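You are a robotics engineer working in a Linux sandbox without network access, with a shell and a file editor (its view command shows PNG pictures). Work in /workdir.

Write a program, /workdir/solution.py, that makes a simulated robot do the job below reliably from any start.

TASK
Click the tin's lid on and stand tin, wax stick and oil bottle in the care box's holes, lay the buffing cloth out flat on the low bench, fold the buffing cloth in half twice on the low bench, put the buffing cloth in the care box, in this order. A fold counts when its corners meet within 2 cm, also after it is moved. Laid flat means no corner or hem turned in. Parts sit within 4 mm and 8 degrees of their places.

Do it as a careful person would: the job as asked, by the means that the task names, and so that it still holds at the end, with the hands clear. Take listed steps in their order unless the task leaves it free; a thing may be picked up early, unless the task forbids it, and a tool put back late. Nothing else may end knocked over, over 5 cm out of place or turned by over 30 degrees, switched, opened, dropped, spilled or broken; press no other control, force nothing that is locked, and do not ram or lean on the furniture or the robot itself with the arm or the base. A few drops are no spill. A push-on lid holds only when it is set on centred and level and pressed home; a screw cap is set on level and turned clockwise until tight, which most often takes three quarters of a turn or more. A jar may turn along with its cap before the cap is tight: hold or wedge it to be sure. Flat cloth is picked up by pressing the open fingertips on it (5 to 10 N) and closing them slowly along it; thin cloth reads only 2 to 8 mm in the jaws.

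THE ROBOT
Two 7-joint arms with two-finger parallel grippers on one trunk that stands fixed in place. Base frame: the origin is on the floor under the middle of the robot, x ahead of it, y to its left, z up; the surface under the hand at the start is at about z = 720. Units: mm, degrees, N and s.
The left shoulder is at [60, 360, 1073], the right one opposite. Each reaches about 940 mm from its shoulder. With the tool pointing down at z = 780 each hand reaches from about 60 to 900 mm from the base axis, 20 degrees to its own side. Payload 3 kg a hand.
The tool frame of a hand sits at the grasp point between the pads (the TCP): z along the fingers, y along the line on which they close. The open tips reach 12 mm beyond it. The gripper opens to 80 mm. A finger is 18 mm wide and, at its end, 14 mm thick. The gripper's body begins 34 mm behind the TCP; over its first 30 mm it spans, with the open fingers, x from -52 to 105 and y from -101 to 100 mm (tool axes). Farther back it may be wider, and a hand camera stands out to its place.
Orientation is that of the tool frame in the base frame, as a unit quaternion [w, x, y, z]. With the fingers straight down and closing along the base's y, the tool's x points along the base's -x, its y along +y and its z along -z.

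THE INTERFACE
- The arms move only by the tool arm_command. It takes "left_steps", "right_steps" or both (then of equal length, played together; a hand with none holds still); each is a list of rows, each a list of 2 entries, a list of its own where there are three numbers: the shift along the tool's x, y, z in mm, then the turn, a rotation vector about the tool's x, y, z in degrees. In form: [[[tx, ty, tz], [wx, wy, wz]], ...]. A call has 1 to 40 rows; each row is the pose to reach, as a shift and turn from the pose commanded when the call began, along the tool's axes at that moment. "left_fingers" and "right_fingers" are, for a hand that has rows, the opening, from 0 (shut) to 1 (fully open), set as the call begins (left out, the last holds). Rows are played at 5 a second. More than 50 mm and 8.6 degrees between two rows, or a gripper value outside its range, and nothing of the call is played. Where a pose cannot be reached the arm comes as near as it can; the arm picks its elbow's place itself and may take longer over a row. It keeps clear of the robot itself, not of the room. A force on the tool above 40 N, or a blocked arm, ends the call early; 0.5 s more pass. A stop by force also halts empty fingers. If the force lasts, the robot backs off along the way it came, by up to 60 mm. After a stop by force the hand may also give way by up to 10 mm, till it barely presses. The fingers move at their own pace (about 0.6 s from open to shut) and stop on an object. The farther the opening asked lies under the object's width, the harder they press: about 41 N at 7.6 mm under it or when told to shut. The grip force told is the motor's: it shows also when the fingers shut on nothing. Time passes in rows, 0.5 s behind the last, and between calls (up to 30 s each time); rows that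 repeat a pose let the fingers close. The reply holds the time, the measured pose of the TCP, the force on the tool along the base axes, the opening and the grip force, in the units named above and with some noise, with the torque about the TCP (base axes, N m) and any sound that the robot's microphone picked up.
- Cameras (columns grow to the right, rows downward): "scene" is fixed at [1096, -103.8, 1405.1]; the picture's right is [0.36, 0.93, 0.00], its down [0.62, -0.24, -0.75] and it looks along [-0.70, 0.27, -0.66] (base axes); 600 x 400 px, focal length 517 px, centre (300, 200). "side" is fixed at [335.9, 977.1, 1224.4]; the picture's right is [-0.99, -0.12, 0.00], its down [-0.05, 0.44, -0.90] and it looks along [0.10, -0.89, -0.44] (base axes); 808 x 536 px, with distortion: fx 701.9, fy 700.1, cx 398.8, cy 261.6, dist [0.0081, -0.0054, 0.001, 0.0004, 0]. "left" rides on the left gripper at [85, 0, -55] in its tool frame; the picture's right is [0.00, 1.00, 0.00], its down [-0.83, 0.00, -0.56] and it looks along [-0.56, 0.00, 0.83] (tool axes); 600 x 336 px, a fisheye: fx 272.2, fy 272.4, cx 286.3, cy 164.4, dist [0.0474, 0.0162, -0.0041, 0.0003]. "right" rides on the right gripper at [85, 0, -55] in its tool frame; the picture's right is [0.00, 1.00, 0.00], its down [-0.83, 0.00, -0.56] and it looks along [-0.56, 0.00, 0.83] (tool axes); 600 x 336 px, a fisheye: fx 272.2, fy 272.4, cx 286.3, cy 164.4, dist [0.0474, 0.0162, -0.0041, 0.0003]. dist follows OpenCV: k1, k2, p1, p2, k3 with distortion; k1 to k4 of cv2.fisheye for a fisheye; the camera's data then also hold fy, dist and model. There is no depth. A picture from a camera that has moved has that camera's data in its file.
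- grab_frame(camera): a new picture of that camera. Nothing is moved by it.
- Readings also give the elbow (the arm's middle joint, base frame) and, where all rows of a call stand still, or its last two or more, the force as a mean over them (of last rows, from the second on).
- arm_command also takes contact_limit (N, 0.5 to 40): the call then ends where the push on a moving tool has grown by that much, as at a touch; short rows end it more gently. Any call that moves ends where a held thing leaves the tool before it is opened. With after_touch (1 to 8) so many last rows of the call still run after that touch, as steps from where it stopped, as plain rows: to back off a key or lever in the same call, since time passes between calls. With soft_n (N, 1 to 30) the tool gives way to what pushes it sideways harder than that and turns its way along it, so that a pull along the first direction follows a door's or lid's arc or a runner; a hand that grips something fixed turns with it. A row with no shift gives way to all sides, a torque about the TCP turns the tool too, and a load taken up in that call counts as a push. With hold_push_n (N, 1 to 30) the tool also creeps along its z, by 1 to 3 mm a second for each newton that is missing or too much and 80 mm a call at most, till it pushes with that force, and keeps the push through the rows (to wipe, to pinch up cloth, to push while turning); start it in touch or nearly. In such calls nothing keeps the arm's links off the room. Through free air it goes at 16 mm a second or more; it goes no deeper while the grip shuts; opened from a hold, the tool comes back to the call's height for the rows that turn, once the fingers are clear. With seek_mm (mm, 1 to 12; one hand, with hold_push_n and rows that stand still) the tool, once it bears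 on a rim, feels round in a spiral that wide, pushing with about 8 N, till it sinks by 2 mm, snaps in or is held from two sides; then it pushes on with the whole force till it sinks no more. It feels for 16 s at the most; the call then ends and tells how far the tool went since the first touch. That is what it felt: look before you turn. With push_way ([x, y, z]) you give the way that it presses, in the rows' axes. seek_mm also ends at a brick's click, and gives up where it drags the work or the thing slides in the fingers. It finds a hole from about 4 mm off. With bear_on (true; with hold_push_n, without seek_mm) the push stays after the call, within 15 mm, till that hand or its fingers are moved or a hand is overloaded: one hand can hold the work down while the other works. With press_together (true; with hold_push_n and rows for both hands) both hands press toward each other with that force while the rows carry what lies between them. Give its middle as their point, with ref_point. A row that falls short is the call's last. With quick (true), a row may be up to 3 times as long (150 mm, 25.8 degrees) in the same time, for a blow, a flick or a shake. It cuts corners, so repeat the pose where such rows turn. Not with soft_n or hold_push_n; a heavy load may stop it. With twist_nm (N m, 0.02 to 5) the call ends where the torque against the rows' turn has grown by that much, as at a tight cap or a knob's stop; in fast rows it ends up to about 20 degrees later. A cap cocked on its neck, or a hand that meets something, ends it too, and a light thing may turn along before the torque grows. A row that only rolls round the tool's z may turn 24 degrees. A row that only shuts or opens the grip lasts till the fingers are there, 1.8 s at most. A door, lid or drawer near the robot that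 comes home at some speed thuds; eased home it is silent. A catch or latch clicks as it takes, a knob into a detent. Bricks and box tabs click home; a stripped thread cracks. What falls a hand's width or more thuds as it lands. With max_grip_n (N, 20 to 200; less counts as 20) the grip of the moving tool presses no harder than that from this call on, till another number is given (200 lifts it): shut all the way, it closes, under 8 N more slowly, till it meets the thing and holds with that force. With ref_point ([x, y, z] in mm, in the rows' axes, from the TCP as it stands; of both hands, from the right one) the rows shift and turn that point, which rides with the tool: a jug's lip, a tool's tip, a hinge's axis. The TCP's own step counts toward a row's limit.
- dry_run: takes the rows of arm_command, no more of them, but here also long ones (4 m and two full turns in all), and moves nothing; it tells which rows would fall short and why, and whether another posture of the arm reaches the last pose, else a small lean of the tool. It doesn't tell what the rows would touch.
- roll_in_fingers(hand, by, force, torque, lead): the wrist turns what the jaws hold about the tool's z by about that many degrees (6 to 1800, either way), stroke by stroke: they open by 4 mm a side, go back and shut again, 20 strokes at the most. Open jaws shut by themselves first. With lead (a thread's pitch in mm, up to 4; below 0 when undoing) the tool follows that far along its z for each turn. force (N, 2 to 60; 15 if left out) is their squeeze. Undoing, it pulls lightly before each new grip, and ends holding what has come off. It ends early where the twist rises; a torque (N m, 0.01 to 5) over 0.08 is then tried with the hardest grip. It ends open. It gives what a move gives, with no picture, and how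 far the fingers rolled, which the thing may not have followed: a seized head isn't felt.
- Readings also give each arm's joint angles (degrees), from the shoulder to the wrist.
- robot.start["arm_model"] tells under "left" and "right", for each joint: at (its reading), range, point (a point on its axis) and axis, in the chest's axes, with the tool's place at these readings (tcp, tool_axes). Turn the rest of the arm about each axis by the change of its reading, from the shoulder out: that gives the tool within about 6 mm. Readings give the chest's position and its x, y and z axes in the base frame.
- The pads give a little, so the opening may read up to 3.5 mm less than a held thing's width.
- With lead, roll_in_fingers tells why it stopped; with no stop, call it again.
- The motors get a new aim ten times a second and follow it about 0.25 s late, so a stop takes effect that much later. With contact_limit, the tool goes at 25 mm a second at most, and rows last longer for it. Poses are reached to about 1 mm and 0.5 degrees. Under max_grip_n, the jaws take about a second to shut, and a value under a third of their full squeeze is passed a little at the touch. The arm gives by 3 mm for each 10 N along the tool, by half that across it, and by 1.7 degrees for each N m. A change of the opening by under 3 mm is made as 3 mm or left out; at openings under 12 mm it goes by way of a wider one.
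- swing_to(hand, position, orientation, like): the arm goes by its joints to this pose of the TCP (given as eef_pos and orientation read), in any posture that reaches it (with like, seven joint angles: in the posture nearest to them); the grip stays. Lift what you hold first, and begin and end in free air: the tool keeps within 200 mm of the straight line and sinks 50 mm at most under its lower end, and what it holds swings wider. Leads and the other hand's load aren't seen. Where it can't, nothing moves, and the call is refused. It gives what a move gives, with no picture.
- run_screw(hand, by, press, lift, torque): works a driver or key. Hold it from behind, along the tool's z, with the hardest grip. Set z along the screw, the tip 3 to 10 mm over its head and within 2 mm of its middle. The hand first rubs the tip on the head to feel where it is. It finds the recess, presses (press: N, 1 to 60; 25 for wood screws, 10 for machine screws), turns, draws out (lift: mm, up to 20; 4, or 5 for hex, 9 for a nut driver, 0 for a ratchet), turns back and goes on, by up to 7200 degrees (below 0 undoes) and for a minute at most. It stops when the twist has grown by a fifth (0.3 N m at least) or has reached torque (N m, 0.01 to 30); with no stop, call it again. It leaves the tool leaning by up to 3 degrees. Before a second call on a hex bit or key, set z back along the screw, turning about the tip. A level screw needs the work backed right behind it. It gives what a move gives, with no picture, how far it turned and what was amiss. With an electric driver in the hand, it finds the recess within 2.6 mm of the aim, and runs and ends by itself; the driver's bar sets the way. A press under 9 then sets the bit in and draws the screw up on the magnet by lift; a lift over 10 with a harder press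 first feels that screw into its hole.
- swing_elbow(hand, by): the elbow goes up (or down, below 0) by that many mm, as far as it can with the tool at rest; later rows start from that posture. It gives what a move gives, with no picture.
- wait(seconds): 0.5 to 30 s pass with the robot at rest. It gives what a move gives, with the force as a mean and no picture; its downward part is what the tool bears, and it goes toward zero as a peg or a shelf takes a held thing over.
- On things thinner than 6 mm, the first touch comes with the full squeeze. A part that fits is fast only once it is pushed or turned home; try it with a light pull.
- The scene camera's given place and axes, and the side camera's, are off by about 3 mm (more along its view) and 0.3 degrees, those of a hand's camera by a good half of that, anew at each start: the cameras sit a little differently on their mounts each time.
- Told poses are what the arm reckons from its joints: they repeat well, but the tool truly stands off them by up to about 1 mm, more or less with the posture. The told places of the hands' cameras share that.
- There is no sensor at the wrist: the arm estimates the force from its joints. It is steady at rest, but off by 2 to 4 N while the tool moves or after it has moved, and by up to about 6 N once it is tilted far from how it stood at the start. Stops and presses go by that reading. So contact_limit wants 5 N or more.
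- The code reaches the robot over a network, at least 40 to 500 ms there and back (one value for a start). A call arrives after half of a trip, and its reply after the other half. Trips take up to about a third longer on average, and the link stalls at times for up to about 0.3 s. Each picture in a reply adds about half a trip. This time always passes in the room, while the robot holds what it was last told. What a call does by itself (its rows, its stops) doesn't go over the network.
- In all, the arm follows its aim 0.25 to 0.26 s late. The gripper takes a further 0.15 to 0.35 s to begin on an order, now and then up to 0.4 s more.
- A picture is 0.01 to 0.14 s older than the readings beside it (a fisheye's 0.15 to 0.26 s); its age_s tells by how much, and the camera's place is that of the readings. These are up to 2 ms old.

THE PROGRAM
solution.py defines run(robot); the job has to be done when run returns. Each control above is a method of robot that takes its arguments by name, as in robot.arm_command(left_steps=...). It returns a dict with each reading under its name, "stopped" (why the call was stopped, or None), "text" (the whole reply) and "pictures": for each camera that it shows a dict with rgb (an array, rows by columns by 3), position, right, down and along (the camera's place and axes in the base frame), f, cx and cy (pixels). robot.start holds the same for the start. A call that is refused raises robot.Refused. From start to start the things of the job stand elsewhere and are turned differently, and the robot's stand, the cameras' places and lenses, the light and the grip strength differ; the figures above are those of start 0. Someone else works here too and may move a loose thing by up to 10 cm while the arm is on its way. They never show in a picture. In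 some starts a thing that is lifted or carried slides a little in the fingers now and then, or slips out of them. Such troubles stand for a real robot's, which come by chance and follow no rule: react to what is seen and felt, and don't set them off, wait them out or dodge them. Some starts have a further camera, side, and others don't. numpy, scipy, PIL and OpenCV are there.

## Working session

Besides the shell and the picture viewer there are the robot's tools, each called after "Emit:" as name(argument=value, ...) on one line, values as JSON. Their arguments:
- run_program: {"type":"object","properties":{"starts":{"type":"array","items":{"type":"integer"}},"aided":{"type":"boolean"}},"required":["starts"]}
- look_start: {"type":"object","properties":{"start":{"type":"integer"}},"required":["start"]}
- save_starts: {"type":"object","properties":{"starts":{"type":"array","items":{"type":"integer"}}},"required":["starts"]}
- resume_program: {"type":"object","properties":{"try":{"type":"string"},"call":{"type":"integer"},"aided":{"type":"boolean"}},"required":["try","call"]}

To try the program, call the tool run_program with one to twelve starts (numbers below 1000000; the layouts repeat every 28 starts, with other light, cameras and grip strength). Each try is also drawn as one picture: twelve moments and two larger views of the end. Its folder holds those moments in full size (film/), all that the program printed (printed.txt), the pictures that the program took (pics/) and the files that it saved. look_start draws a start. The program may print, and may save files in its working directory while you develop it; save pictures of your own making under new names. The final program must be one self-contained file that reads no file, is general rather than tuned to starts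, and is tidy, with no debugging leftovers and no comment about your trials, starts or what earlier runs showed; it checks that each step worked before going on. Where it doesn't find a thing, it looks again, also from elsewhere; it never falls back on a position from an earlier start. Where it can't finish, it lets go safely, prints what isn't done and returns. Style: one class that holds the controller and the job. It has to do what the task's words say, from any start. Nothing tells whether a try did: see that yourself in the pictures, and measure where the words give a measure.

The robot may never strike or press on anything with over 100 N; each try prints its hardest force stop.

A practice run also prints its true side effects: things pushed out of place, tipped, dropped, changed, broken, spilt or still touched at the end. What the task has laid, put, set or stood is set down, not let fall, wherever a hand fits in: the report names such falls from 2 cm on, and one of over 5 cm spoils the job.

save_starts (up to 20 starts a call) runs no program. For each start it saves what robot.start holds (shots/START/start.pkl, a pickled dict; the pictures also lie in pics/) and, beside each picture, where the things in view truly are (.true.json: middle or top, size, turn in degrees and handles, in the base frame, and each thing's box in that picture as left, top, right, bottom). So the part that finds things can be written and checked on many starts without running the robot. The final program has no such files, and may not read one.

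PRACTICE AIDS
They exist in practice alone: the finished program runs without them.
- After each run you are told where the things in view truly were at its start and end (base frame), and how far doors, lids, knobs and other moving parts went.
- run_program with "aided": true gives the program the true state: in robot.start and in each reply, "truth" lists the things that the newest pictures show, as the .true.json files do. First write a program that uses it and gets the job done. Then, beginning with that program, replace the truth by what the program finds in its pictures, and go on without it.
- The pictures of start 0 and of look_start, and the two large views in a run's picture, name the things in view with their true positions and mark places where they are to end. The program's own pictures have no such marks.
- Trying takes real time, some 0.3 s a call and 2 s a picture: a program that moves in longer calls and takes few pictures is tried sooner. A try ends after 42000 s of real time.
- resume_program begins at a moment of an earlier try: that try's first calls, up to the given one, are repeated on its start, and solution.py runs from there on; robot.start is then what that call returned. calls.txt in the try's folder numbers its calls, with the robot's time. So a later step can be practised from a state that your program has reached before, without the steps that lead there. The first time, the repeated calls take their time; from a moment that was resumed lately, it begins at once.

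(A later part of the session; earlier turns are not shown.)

```bash
cd /workdir; ls src; wc -l src/*; for d in runs/072_start*; do echo "$d: $(grep -c . $d/log.txt) lines; $(grep -E '^.{0,12}== |ERROR|FATAL' $d/log.txt | awk '{printf "%s | ", substr($0,1,40)}' | cut -c1-900)"; done
```

```text
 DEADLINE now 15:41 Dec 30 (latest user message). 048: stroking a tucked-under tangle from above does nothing
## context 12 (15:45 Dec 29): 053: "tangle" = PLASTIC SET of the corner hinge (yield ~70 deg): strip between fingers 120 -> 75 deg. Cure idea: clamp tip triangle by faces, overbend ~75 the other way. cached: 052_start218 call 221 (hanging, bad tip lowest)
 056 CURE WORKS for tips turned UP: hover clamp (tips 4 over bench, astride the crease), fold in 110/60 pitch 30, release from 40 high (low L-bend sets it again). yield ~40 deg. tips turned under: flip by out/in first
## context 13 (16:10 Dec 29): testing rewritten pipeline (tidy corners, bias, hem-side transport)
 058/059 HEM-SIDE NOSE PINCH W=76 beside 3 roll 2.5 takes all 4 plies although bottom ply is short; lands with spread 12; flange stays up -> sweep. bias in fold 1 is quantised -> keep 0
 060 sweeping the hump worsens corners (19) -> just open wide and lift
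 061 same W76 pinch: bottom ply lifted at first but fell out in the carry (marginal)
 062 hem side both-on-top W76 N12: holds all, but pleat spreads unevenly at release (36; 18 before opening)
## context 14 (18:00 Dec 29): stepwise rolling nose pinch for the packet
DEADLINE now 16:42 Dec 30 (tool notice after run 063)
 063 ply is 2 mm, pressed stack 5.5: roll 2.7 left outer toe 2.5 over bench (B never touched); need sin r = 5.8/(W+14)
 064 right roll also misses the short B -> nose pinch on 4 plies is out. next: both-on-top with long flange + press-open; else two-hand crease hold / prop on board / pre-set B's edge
a_head.py
b_colours.py
c_geom.py
c_geom2.py
d_see.py
e_sheet.py
f_ctl.py
g_rigid.py
h_cloth.py
i_job.py
z_dev.py
   60 src/a_head.py
    4 src/b_colours.py
   56 src/c_geom.py
   54 src/c_geom2.py
  249 src/d_see.py
   97 src/e_sheet.py
  176 src/f_ctl.py
  346 src/g_rigid.py
  629 src/h_cloth.py
   52 src/i_job.py
   55 src/z_dev.py
 1778 total
runs/072_start225: 1606 lines;   == rigid done | ERROR no neighbouring corner came out | ERROR (attempt) swing it found no way th |   == flat |   == variant (40, 3, 4) |   == folded 350.0 [172. 348. 173. 362.]  |   == grip 40 2.9 TRUE spread 346 / 347 [ |   == left behind 1.00 TRUE spread 278 /  |   == grip 44 3.4 TRUE spread 354 / 354 [ |   == left behind 1.00 TRUE spread 308 /  | ERROR an arm fell short |   == flat |   == variant (32, 4, 5) |   == folded 350.0 [171. 357. 172. 362.]  | ERROR an arm fell short | ERROR the lowest corner of the cloth was | FATAL time | 
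runs/072_start227: 1648 lines; ERROR the stick is not in the fingers | ERROR stopped in row 4 (left hand): the  | ERROR the bottle is no longer in its pla | ERROR the bottle is no longer in its pla | ERROR the bottle is no longer in its pla | FATAL ^^^ |   == flat |   == variant (32, 4, 5) |   == folded 350.0 [172. 352. 172. 363.]  | ERROR an arm fell short | ERROR no neighbouring corner came out |   == flat |   == variant (40, 3, 4) |   == folded 350.0 [175. 353. 172. 362.]  | ERROR an arm fell short | ERROR no neighbouring corner came out | FATAL time | 
runs/072_start228: 1854 lines;   == rigid done | ERROR no neighbouring corner came out | ERROR an arm fell short | ERROR no neighbouring corner came out | ERROR an arm fell short |   == flat |   == variant (40, 3, 4) |   == folded 350.0 [172. 349. 171. 360.]  |   == grip 40 1.8 TRUE spread 355 / 355 [ |   == grip 44 4.5 TRUE spread 353 / 353 [ |   == left behind 0.99 TRUE spread 306 /  | ERROR an arm fell short | ERROR no neighbouring corner came out | ERROR stopped in row 15 (left hand): the | ERROR stopped in row 15 (left hand): the | ERROR stopped in row 15 (left hand): the | ERROR stopped in row 15 (left hand): the | ERROR stopped in row 15 (left hand): the | ERROR stopped in row 15 (left hand): the | ERROR stopped in row 15 (left hand): the | ERROR stopped in row 15 (left hand): the | ERROR stopped in row 15 (left hand): the | ERROR stopped in row 15 (left hand): the | ERROR stopped in row 15 (left hand): the | E
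runs/072_start230: 1385 lines;   == rigid done |   == flat |   == variant (32, 4, 5) |   == folded 350.0 [173. 350. 170. 360.]  |   == grip 32 2.6 TRUE spread 358 / 358 [ |   == left behind -1.00 TRUE spread 239 / |   == over TRUE spread 30 / 30 [[0, 0, 4] |   == folded 175.0 [179. 167. 170. 175.]  |   == spread 1.4 |   == spine 48 [5.0, 3.6] TRUE spread 29  |   == spine 56 [7.3, 4.0] TRUE spread 26  | ERROR the cloth cannot be taken by all i |   == flat |   == variant (40, 3, 4) |   == folded 350.0 [173. 344. 171. 359.]  |   == grip 40 2.6 TRUE spread 345 / 346 [ |   == left behind 1.00 TRUE spread 309 /  |   == grip 44 2.6 TRUE spread 348 / 348 [ |   == left behind 1.00 TRUE spread 295 /  |   == grip 36 2.6 TRUE spread 339 / 339 [ |   == left behind -1.00 TRUE spread 249 / |   == over TRUE spread 34 / 34 [[0, 0, 4] |   == folded 175.0 [179. 170. 164. 159.]  |   == spread 23.1 |   == spine 48 [5.6, 4.0] TRUE spread 3
runs/072_start232: 1059 lines;   == rigid done | ERROR no neighbouring corner came out |   == flat |   == variant (40, 3, 4) |   == folded 350.0 [171. 353. 171. 362.]  | ERROR an arm fell short | ERROR no neighbouring corner came out | ERROR stopped in row 1 (left hand): the  | ERROR an arm fell short | ERROR (drop) an arm fell short | ERROR (attempt) rise an arm fell short | ERROR (attempt) move an arm fell short | FATAL time | 
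runs/072_start234: 1876 lines;   == rigid done |   == flat |   == variant (32, 4, 5) |   == folded 350.0 [175. 352. 173. 361.]  |   == grip 32 2.6 TRUE spread 359 / 359 [ |   == left behind -1.00 TRUE spread 247 / |   == over TRUE spread 53 / 53 [[0, 0, 7] |   == folded 175.0 [177. 185. 166. 171.]  |   == spread 17.8 |   == spine 48 [3.5, 4.5] TRUE spread 57  |   == spine 56 [4.5, 4.2] TRUE spread 63  | ERROR the cloth cannot be taken by all i | ERROR no neighbouring corner came out | ERROR an arm fell short |   == flat |   == variant (40, 3, 4) |   == folded 350.0 [172. 353. 176. 362.]  |   == grip 40 2.6 TRUE spread 353 / 353 [ |   == left behind -1.00 TRUE spread 267 / |   == over TRUE spread 19 / 24 [[0, 0, 1] |   == folded 175.0 [180. 176. 171. 171.]  |   == spread 9.6 |   == spine 48 [5.4, 7.0] TRUE spread 23  |   == hanging [5.1, 6.7] TRUE spread 31 / | ERROR an arm fell short | ERROR an arm fell short | ERROR 
runs/072_start235: 1308 lines;   == rigid done |   == flat |   == variant (40, 3, 4) |   == folded 350.0 [171. 351. 170. 357.]  | ERROR stopped in row 1 (left hand): the  |   == flat |   == variant (32, 4, 5) |   == folded 350.0 [173. 350. 171. 358.]  |   == grip 32 1.8 TRUE spread 355 / 355 [ |   == grip 44 1.9 TRUE spread 354 / 354 [ | ERROR stopped in row 2 (left hand): the  | ERROR no neighbouring corner came out | ERROR an arm fell short | ERROR the cloth is no longer in its plac | ERROR (drop) an arm fell short | ERROR (attempt) rise an arm fell short | FATAL time | 
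runs/072_start238: 1457 lines; ERROR the open tin was not found |   == rigid done |   == flat |   == variant (32, 4, 5) |   == folded 350.0 [171. 350. 171. 362.]  | ERROR an arm fell short | ERROR no neighbouring corner came out | ERROR an arm fell short |   == flat |   == variant (40, 3, 4) |   == folded 350.0 [173. 348. 169. 359.]  |   == grip 40 2.2 TRUE spread 359 / 359 [ |   == left behind 1.00 TRUE spread 323 /  |   == grip 44 2.6 TRUE spread 346 / 346 [ |   == left behind -1.00 TRUE spread 209 / |   == over TRUE spread 51 / 51 [[0, 0, 9] |   == folded 175.0 [171. 184. 154. 154.]  | ERROR the cloth is not folded evenly | ERROR stopped in row 15 (right hand): th | ERROR the cloth was missed | ERROR the cloth was missed |   == flat |   == variant (32, 4, 5) |   == folded 350.0 [172. 350. 173. 360.]  | ERROR an arm fell short | ERROR no neighbouring corner came out | ERROR an arm fell short | FATAL time | 
runs/072_start239: 2058 lines;   == rigid done |   == flat |   == variant (40, 3, 4) |   == folded 350.0 [173. 351. 171. 362.]  |   == grip 40 2.6 TRUE spread 355 / 355 [ |   == left behind -1.00 TRUE spread 241 / |   == over TRUE spread 57 / 57 [[0, 0, 5] |   == folded 175.0 [181. 167. 174. 168.]  |   == spread 1.4 |   == spine 48 [4.5, 3.5] TRUE spread 55  |   == spine 56 [7.7, 8.0] TRUE spread 55  |   == hanging [7.4, 7.0] TRUE spread 35 / |   == down TRUE spread 15 / 16 [[0, 0, 27 |   == folded 175.0 [176. 166. 177. 172.]  |   == spread 0.7 |   == boxed | ERROR an arm fell short | ERROR an arm fell short | ERROR an arm fell short | ERROR an arm fell short | ERROR an arm fell short | ERROR an arm fell short | ERROR an arm fell short | ERROR an arm fell short | ERROR an arm fell short | ERROR an arm fell short | ERROR an arm fell short | ERROR an arm fell short |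 ERROR an arm fell short | ERROR an arm fell short | E
runs/072_start241: 1526 lines; ERROR the open tin has been moved |   == rigid done |   == flat |   == variant (32, 4, 5) |   == folded 350.0 [173. 352. 172. 363.]  |   == grip 32 2.5 TRUE spread 357 / 357 [ |   == left behind -1.00 TRUE spread 256 / |   == over TRUE spread 21 / 23 [[0, 0, 4] |   == folded 175.0 [181. 164. 175. 171.]  |   == spread 17.9 |   == spine 48 [4.8, 6.0] TRUE spread 20  |   == hanging [4.7, 4.6] TRUE spread 14 / | ERROR an arm fell short | ERROR an arm fell short | ERROR no neighbouring corner came out | ERROR an arm fell short |   == flat |   == variant (40, 3, 4) |   == folded 350.0 [172. 346. 169. 360.]  |   == grip 40 2.6 TRUE spread 349 / 350 [ |   == left behind -1.00 TRUE spread 235 / |   == over TRUE spread 97 / 97 [[0, 0, 3] |   == folded 175.0 [181. 165. 169. 179.]  |   == spread 1.4 |   == spine 48 [4.8, 3.4] TRUE spread 98  |   == spine 56 [5.0, 7.0] TRUE spread 100 |   == hanging 
runs/072_start244: 1367 lines; ERROR stopped in row 5 (left hand): the  |   == rigid done | ERROR no neighbouring corner came out |   == flat |   == variant (40, 3, 4) |   == folded 350.0 [169. 350. 174. 365.]  | ERROR an arm fell short | ERROR no neighbouring corner came out |   == flat |   == variant (32, 4, 5) |   == folded 350.0 [175. 351. 172. 365.]  | ERROR an arm fell short | ERROR an arm fell short | ERROR (drop) an arm fell short | ERROR (attempt) move an arm fell short | ERROR (attempt) park it found no way the | ERROR (attempt) park it found no way the | ERROR no neighbouring corner came out | ERROR the cloth is no longer in its plac | ERROR the cloth is no longer in its plac | FATAL time | 
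runs/072_start247: 2651 lines;   == rigid done |   == flat |   == variant (32, 4, 5) |   == folded 350.0 [174. 352. 173. 364.]  | ERROR an arm fell short | ERROR no neighbouring corner came out | ERROR stopped in row 16 (left hand): the | ERROR stopped in row 16 (left hand): the | ERROR stopped in row 16 (left hand): the | ERROR stopped in row 16 (left hand): the | ERROR stopped in row 16 (left hand): the | ERROR stopped in row 16 (left hand): the | ERROR stopped in row 16 (left hand): the | ERROR stopped in row 16 (left hand): the | ERROR stopped in row 16 (left hand): the | ERROR stopped in row 16 (left hand): the | ERROR stopped in row 16 (left hand): the | ERROR stopped in row 16 (left hand): the | ERROR stopped in row 16 (left hand): the | ERROR stopped in row 16 (left hand): the | ERROR stopped in row 16 (left hand): the | ERROR stopped in row 15 (left hand): the | ERROR stopped in row 16 (left hand): the | ERRO
```

```bash
cd /workdir; wc -c src/*; cat src/a_head.py src/f_ctl.py src/i_job.py src/z_dev.py; cat dev/c7.py
```

```text
 2972 src/a_head.py
  265 src/b_colours.py
 1901 src/c_geom.py
 2451 src/c_geom2.py
13160 src/d_see.py
 4905 src/e_sheet.py
 8779 src/f_ctl.py
19570 src/g_rigid.py
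35973 src/h_cloth.py
 2492 src/i_job.py
 4098 src/z_dev.py
96566 total
"""Packs a wood care box: lid on the tin; tin, wax stick and oil bottle into their holes;
the buffing cloth laid flat, folded twice and put in. Units: mm, degrees, N; base frame."""
from functools import lru_cache
from types import SimpleNamespace

import cv2
import numpy as np
from scipy.optimize import minimize
from scipy.spatial.transform import Rotation

UP = np.array([0.0, 0.0, 1.0])
SHOULDER = {'left': np.array([60.0, 360.0]), 'right': np.array([60.0, -360.0])}
CAMERA_AT = np.array([85.0, 0.0, -55.0])
CAMERA_ALONG = np.array([-0.5616, 0.0, 0.8275])

# Heights of the bench, the board and the parts of the box.
BENCH, BOARD, FLOOR, INSERT, RIM = 720.0, 737.0, 743.0, 761.0, 777.0

# Holes in the box's own frame: x, y and half the width.
HOLES = {'tin': (-65.5, 116.0, 27.8), 'stick': (9.8, 116.0, 11.3), 'bottle': (72.0, 116.0, 19.4)}

# Outlines from the middle of the foot to the middle of the top: radius, height and colour up to there.
PROFILES = {
    'lid': [(27.5, 0, 'green'), (27.5, 11, 'green'), (0, 12, 'green')],
    'bottle': [(18, 0, 'glass'), (18, 18, 'glass'), (18, 53, 'grey'), (18, 65, 'glass'), (15, 72, 'glass'),
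               (9.5, 77, 'glass'), (9.5, 92, 'cap'), (0, 92, 'cap')],
    'open tin': [(26, 0, 'mirror'), (26, 3, 'grey'), (26, 22, 'green'), (26, 34, 'grey'), (24, 34, 'grey'),
                 (0, 34, 'polish')],
    'tin': [(26, 0, 'mirror'), (26, 3, 'grey'), (26, 22, 'green'), (26, 26, 'grey'), (27.5, 26, 'green'),
            (27.5, 37, 'green'), (0, 38, 'green')],
    'stick': [(10, 0, 'wax'), (10, 23, 'wax'), (10, 50, 'grey'), (10, 57, 'wax'), (7.5, 62, 'wax'), (0, 62, 'wax')],
}
TELLTALES = {'lid': ('green',), 'bottle': ('glass',), 'open tin': ('polish', 'green'), 'tin': ('green',),
             'stick': ('wax',)}

# How high over a thing's foot the grasp point goes.
GRIP_HEIGHT = {'lid': 15, 'bottle': 65, 'open tin': 26, 'tin': 41, 'stick': 54}

# Side of the square cloth, how far inside a hem the middle of a pinching finger goes, and how much a pinch gathers.
CLOTH, INSET, PLEAT = 350.0, 14.0, 40.0

# A corner of the cloth is sharp if it ends no farther than this from where its hems meet.
SHARP = 5.5

# How far along its end the halved cloth is held, and the way down onto the other end: height over it, distance to it.
HOLD = 88.0
OVER = [(145, 140), (56, 52), (0, 0)]

# How far apart the hands hold the spine of the twice folded cloth, and its way into the box: x and z there, and roll.
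SPAN = 140.0
DRAW = [(138, 1010, 25), (138, 882, 25), (100, 862, 22), (50, 834, 14), (10, 803, 8), (-28, 778, 3), (-47, 760, 0), (-53, 751, 0)]

# What the jaws read at the least on an end of two plies, and on a spine of four.
TWO_PLIES, FOUR_PLIES = 2.05, 4.2

# The way down for the open cloth, level at first so that its hem trails from the first touch.
SWEEP = [(291, 290), (250, 190), (200, 115), (150, 62), (100, 28), (50, 8), (0, 0)]

# After so many seconds the cloth is not begun anew.
PATIENCE = 4200


class CareBoxJob:
    """The controller of both arms, and the job."""

    def __init__(self, robot):
        self.robot = robot
        self.reading = robot.start
        self.aim = {hand: self.pose(hand) for hand in SHOULDER}
        self.white = {hand: bench_tint(robot.start['pictures'][hand]) for hand in SHOULDER}
        self.camera_error = {hand: np.zeros(2) for hand in SHOULDER}
        self.box = None
        self.bench = None
        self.things = {}
        self.load = None
        self.sounds = ''
        self.lid_on = False

    # ---------------------------------------------------------------- arms and cameras

    @staticmethod
    def attempt(step, *arguments, **options):
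        """Does a step if it can; tells whether it could."""
        try:
            step(*arguments, **options)
        except RuntimeError as error:
            log('ERROR (attempt)', step.__name__, error)  #D
            return False
        return True

    def pose(self, hand):
        w, x, y, z = self.reading[hand + '_orientation']
        return np.array(self.reading[hand + '_eef_pos'], float), Rotation.from_quat([x, y, z, w]).as_matrix()

    def opening(self, hand):
        return self.reading[hand + '_opening']

    def rows(self, hand, path):
        position, axes = self.aim[hand]
        return [[((p - position) @ axes).tolist(), Rotation.from_matrix(axes.T @ a).as_rotvec(degrees=True).tolist()]
                for p, a in path]

    def play(self, paths, fingers=None, **options):
        """Plays a list of poses for each hand; tells whether a touch ended it. Any other stop is an error."""
        feeling = 'contact_limit' in options or 'hold_push_n' in options
        for first in range(0, len(next(iter(paths.values()))), 40):
            call = {hand + '_steps': self.rows(hand, path[first:first + 40]) for hand, path in paths.items()}
            call.update({hand + '_fingers': width / 80 for hand, width in (fingers or {}).items()})
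            self.reading = self.robot.arm_command(**call, **options)
            self.sounds += str(self.reading.get('heard') or '')
            stopped, short = self.reading['stopped'], any('out of reach' in key for key in self.reading)
            dev_call(self, paths, first, options)  #D
            for hand, path in paths.items():
                (position, axes), (goal, goal_axes) = self.pose(hand), path[first:first + 40][-1]
                if stopped or feeling or np.linalg.norm(position - goal) > 2:
                    self.aim[hand] = position, axes
                else:
                    self.aim[hand] = goal, goal_axes
            if stopped and 'left the tool' in stopped:
                self.load = None
            elif stopped and feeling:
                return True
            if stopped or short:
                raise RuntimeError(stopped or 'an arm fell short')
        return False

    def move(self, *legs, step=45, pace=8, rest=0, fingers=None, **options):
        """Goes straight through the legs, each of which gives a pose for one hand or both."""
        paths = {hand: [self.aim[hand]] for leg in legs for hand in leg}
        for leg in legs:
            ends = {hand: leg.get(hand, path[-1]) for hand, path in paths.items()}
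            count = max(rows_needed(hand, paths[hand][-1], end, step, pace) for hand, end in ends.items())
            for hand, end in ends.items():
                paths[hand] += between(hand, paths[hand][-1], end, count)
        return self.play({hand: path[1:] + path[-1:] * rest for hand, path in paths.items()}, fingers, **options)

    def stay(self, hands, rows, width=None, **options):
        fingers = None if width is None else {hand: width for hand in hands}
        return self.play({hand: [self.aim[hand]] * rows for hand in hands}, fingers, **options)

    def settle(self, hand, pose, **options):
        """Moves to a pose in free air and takes out what the arm misses it by."""
        self.move({hand: pose}, rest=2, **options)
        if np.linalg.norm(self.pose(hand)[0] - pose[0]) > 0.4:
            self.aim[hand] = self.pose(hand)
            self.move({hand: pose}, rest=1)

    def swing(self, hand, pose):
        """Goes through free air to a pose, and arrives with the elbow up."""
        reach = azimuth(pose[0][:2] - SHOULDER[hand])
        roll = twist(hand, *pose)[1] - 180 - reach
        sign = 1 if hand == 'right' else -1
        x, y, z, w = Rotation.from_matrix(pose[1]).as_quat().tolist()
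        try:
            self.reading = self.robot.swing_to(hand=hand, position=pose[0].tolist(), orientation=[w, x, y, z],
                                               like=[float(sign * reach), 20, 0, 110, 0, 60, float(-sign * roll)])
        except self.robot.Refused as refusal:
            raise RuntimeError(str(refusal)) from refusal
        dev_call(self, {hand: [pose]}, 0, {'swing': 1})  #D
        self.aim[hand] = self.pose(hand)
        if self.reading['stopped']:
            raise RuntimeError(self.reading['stopped'])

    def can_follow(self, hand, poses):
        if not all(at_ease(hand, pose) for pose in poses):
            return False
        path = [self.aim[hand]]
        for pose in poses:
            path += between(hand, path[-1], pose, min(rows_needed(hand, path[-1], pose, 200, 40), 39 // len(poses)))
        reply = self.robot.dry_run(**{hand + '_steps': self.rows(hand, path[1:])})
        dev_dry(self, hand, poses, reply)  #D
        return not any('fall short' in key for key in reply)

    def picture(self, hand):
        reply = self.robot.grab_frame(camera=hand)
        picture = dict(reply['pictures'][hand])
        across, down = self.camera_error[hand]
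        picture['position'] = picture['position'] + across * picture['right'] + down * picture['down']
        dev_picture(self, hand, picture, reply)  #D
        load = self.load if self.load and self.load.hand == hand else None
        return prepare(picture, self.white[hand], self.pose(hand), self.opening(hand), load)

    @staticmethod
    def viewpoint(target, distance, side=180, slant=0):
        """The pose from which a hand's camera looks at a point from above, or by a slant from its own side."""
        axes = tool(side, 34 - slant)
        return target - axes @ (distance * CAMERA_ALONG + CAMERA_AT), axes

    def look(self, hand, pose):
        self.move({hand: pose}, rest=2, fingers=None if self.load else {hand: 80})
        return self.picture(hand)

    def overlook(self, target, distance, side=90, hand='left'):
        """A picture of a point from as nearly above as the arm allows."""
        poses = [self.viewpoint(target, distance, side, slant) for slant in range(0, 60, 5)]
        picture = self.look(hand, next((pose for pose in poses if extension(hand, pose) < 680), poses[-1]))
        if abs(self.reading[hand + '_joint angles'][2]) < 45 or self.aim[hand][0][2] < 940 or self.load:
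            self.raise_elbows([hand])
        else:
            self.attempt(self.swing, hand, self.aim[hand])
        return picture

    def rise(self, hand, z):
        position, axes = self.aim[hand]
        if position[2] < z - 1:
            away = position[:2] - SHOULDER[hand]
            clear = SHOULDER[hand] + unit(away) * np.clip(np.linalg.norm(away), 400, 720)
            self.move({hand: (at(position, min(z, max(position[2], 830))), axes)}, {hand: (at(clear, z), axes)})

    def park(self, hand):
        place = at(SHOULDER[hand] + (440, 0), 1100)
        if np.linalg.norm(self.aim[hand][0] - place) > 10:
            if not self.attempt(self.rise, hand, 950) and self.aim[hand][0][2] < 880:
                self.attempt(self.move, {hand: raised(self.aim[hand], 890 - self.aim[hand][0][2])})
            self.swing(hand, (place, tool(180)))

    def unwind(self, hand):
        """Brings an arm whose elbow has wandered back into a plain posture."""
        joints = self.reading[hand + '_joint angles']
        if max(abs(joints[2]), abs(joints[4])) > 25:
            self.rise(hand, 950)
            position, axes = self.aim[hand]
            away = SHOULDER[hand] + 540 * unit(position[:2] - SHOULDER[hand])
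            self.swing(hand, (at(away, 1000), tool(150 if hand == 'left' else 260)))

    def raise_elbows(self, hands=tuple(SHOULDER)):
        """Lifts an elbow that has wandered sideways, with the tool at rest."""
        for hand in hands:
            joints = self.reading[hand + '_joint angles']
            if abs(joints[1]) > 12 and abs(joints[2]) > 30:
                try:
                    self.reading = self.robot.swing_elbow(hand=hand, by=200)
                except self.robot.Refused:
                    continue
                dev_call(self, {hand: [self.aim[hand]]}, 0, {'elbow': 1})  #D
                self.aim[hand] = self.pose(hand)

    # ---------------------------------------------------------------- the job

    def take_stock(self):
        """Looks where the box stands, and if that is news, where the things are."""
        names = [name for name in (['tin'] if self.lid_on else ['lid', 'open tin']) + ['stick', 'bottle']
                 if not (self.load and self.load.name == name)]
        if self.find_box():
            self.survey([name for name in names if not (name in self.things and self.in_hole(name, self.things[name]))])
        for name in names:
            if name not in self.things:
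                self.attempt(self.find, name)

    def recover(self):
        """After a step with the small things has failed: sets down what is still held, and frees the hands."""
        self.stay(SHOULDER, 3)
        if self.load and self.opening(self.load.hand) < 8:
            self.load = None
        for hand in SHOULDER:
            if not (self.load and self.load.hand == hand) and self.opening(hand) < 70:
                self.attempt(self.stay, [hand], 3, self.opening(hand) + 10)
            self.move({hand: raised(self.aim[hand], max(900 - self.aim[hand][0][2], 0))})
        if self.load and (self.load.hand == 'right' or self.load.name == 'lid'):
            self.put_aside()
        self.take_stock()
        if self.load:
            self.put_aside()

    def persist(self, step, *arguments, tries=5):
        for _ in range(tries - 1):
            try:
                return step(*arguments)
            except RuntimeError as error:
                log('ERROR', error)  #D
                self.attempt(self.recover)
        return step(*arguments)

    def do(self):
        """Does the steps in their order, and tells what is left undone."""
        steps = [('finding the care box', self.persist, self.take_stock),
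                 ('clicking the lid on the tin', self.persist, self.close_tin),
                 *((f'standing the {name} in its hole', self.persist, self.stow, name) for name in HOLES),
                 ('laying the cloth flat, folding it twice and putting it in the box', self.pack_cloth)]
        for k, (_, step, *arguments) in enumerate(steps):
            try:
                step(*arguments)
            except RuntimeError as error:
                print(f'Stopped, because {error}. Not done:', '; '.join(name for name, *_ in steps[k:]))
                if self.load:
                    self.attempt(self.put_aside)
                break
        self.free_hands()


import pickle, time, traceback
DEV = SimpleNamespace(n=0, truth=None, t=time.time(), pinches=[(32, 4, 5), (40, 4, 4), (36, 2, 3)], short=7, spine=48, spread=99, enough=lambda: 0, vary=lambda: 0)
TRUE = {'open tin': 'polish tin', 'tin': 'polish tin', 'lid': 'polish lid', 'stick': 'wax stick', 'bottle': 'oil bottle', 'cloth': 'buffing cloth', 'box': 'care box'}
def log(*a):
    with open('log.txt', 'a') as f: print(*a, file=f)
def true(name):
    for t in DEV.truth or []:
        if t['name'] == TRUE[name] and 'centre' in t: return t
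def dev_call(job, paths, first, options):
    DEV.n += 1; r = job.reading; DEV.truth = r.get('truth')
    known = ('eef_pos', 'orientation', 'force', 'torque', 'opening', 'angles', 'elbow', 'chest', 'clock', 'text', 'pictures', 'truth', 'stopped', 'joints allow', 'stops so far')
    extra = {k: v for k, v in r.items() if not any(w in k for w in known)}
    for h, p in paths.items():
        pm, rm = job.pose(h); g = p[first:first + 40][-1]
        log(f'  #{DEV.n} {h[0]} t={r["clock"]} rt={time.time()-DEV.t:.0f} n={len(p)} {",".join(k[:6] for k in options)} at {pm.round()} err {(pm-g[0]).round(1)} {angle_between(rm, g[1]):.1f} F {np.round(r[h+"_contact_force"])} op {r[h+"_opening"]} J {np.round(r[h+"_joint angles"]).astype(int).tolist()} {r["stopped"] or ""} {extra or ""}')
def dev_dry(job, hand, poses, reply):
    DEV.n += 1
    bad = [v for k, v in reply.items() if 'fall short' in k]
    if bad: log(f'  #{DEV.n} dry {hand} {poses[-1][0].round()} side {twist(hand, *poses[-1])[1]:.0f} FAIL', str(bad)[:140])
def dev_picture(job, hand, picture, reply):
    DEV.n += 1; DEV.truth = reply.get('truth')
    import inspect
    note = [f.function for f in inspect.stack()[2:5] if f.function not in ('look', '<listcomp>')][0]
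    log(f'  #{DEV.n} picture {hand} {note}', ' '.join(f"{k[0]}{np.array(true(k)['centre']).astype(int).tolist()}/{true(k)['tilt']}" for k in ('tin', 'lid', 'stick', 'bottle') if true(k)) if not getattr(DEV, 'cloth', 0) else '')
    if getattr(DEV, 'cloth', 0) and true('cloth'): t = true('cloth'); log('     cloth', np.array(t['own_corners']).astype(int).tolist(), 'top', t['top_z'], 'open', t['lies_open'])
    pickle.dump({'pic': picture, 'truth': DEV.truth, 'white': job.white[hand], 'load': job.load and dict(vars(job.load)), 'last': {k: v for k, v in job.reading.items() if k not in ('pictures', 'text', 'arm_model')}}, open(f'p{DEV.n:03d}_{note}.pkl', 'wb'))
def dev_thing(job, name, pose, note):
    t = true(name)
    if pose is None: return log('   ', note, name, 'None')
    log('   ', note, name, pose.middle.round(1), 'tilt %.0f az %.0f match %.2f' % (tilt(pose), azimuth(pose.axes[:, 2 if tilt(pose) > 1 else 0]), pose.match), t and f"err {(pose.middle - t['centre']).round(1)} true tilt {t['tilt']}")
def dev_cloth():
    t = true('cloth')
    if not t: return ''
    K = np.array(t['own_corners'], float)
    return 'TRUE open %.2f top %.0f sides %s diag %s z %s' % (t['lies_open'], t['top_z'], sides(K).round().astype(int).tolist(), np.linalg.norm(K[:2] - K[2:], axis=1).round().astype(int).tolist(), (K[:, 2] - 720).astype(int).tolist())
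def dev_rel():
    t = true('cloth')
    if not t: return 'unseen'
    K = np.array(t['own_corners'], float); o = np.argsort(K[:, 2], kind='stable')
    return 'TRUE spread %.0f / %.0f' % tuple(max(np.linalg.norm((a - b)[:n]) for a in K for b in K) for n in (2, 3)) + ' %s top %d' % ((K - (*K[0, :2], 720)).round().astype(int).tolist(), t['top_z'])
def dev_tip(tip):
    t = true('cloth')
    if not t: return ''
    K = np.array(t['own_corners'], float); d = K - tip
    return 'true %s z %s' % (d[np.argmin(np.linalg.norm(d, axis=1))].round().astype(int).tolist(), np.sort(d[:, 2]).astype(int).tolist())
def dev_abs():
    t = true('cloth')
    return np.array(t['own_corners']).astype(int).tolist() if t else ''
def dev_corner(tip):
    t = true('cloth')
    if not t: return ''
    K = np.array(t['own_corners'], float); k = np.argmin(np.linalg.norm(K - tip.point, axis=1))
    return 'TRUE K%d short %.0f z %.0f' % (k, (tip.point - K[k]) @ tip.out, K[k, 2] - 720)


def run(robot):
    import os, re
    m = re.search(r'start(\d+)', os.getcwd()); v = int(m.group(1)) if m else 0
    DEV.k = STARTS.index(v) if v in STARTS else v
    def vary():
        DEV.k += 1
        DEV.pinches = [((32, 4, 5), (40, 3, 4))[DEV.k % 2], (44, 3, 3.5), (36, 2, 4)]
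        log('  == variant', DEV.pinches[0])
    def enough():
        if time.time() - DEV.t > LIMIT: raise TimeoutError('time')
    DEV.enough, DEV.vary = enough, vary
    job = CareBoxJob(robot)
    try:
        job.persist(job.take_stock)
        job.persist(job.close_tin)
        for name in HOLES: job.persist(job.stow, name)
        log('  == rigid done')
    except Exception as e:
        log('FATAL', traceback.format_exc()[-500:])
        job.load = None; job.attempt(job.recover)
    try:
        for _ in range(9):
            job.pack_cloth(); log('  == boxed')
            if time.time() - DEV.t > LIMIT - 1500: break
            job.park('right')
    except TimeoutError:
        log('FATAL time')
    except Exception as e:
        log('FATAL', traceback.format_exc()[-600:])
    job.free_hands()
STARTS = [225, 227, 228, 230, 232, 234, 235, 238, 239, 241, 244, 247]
LIMIT = 8400
```

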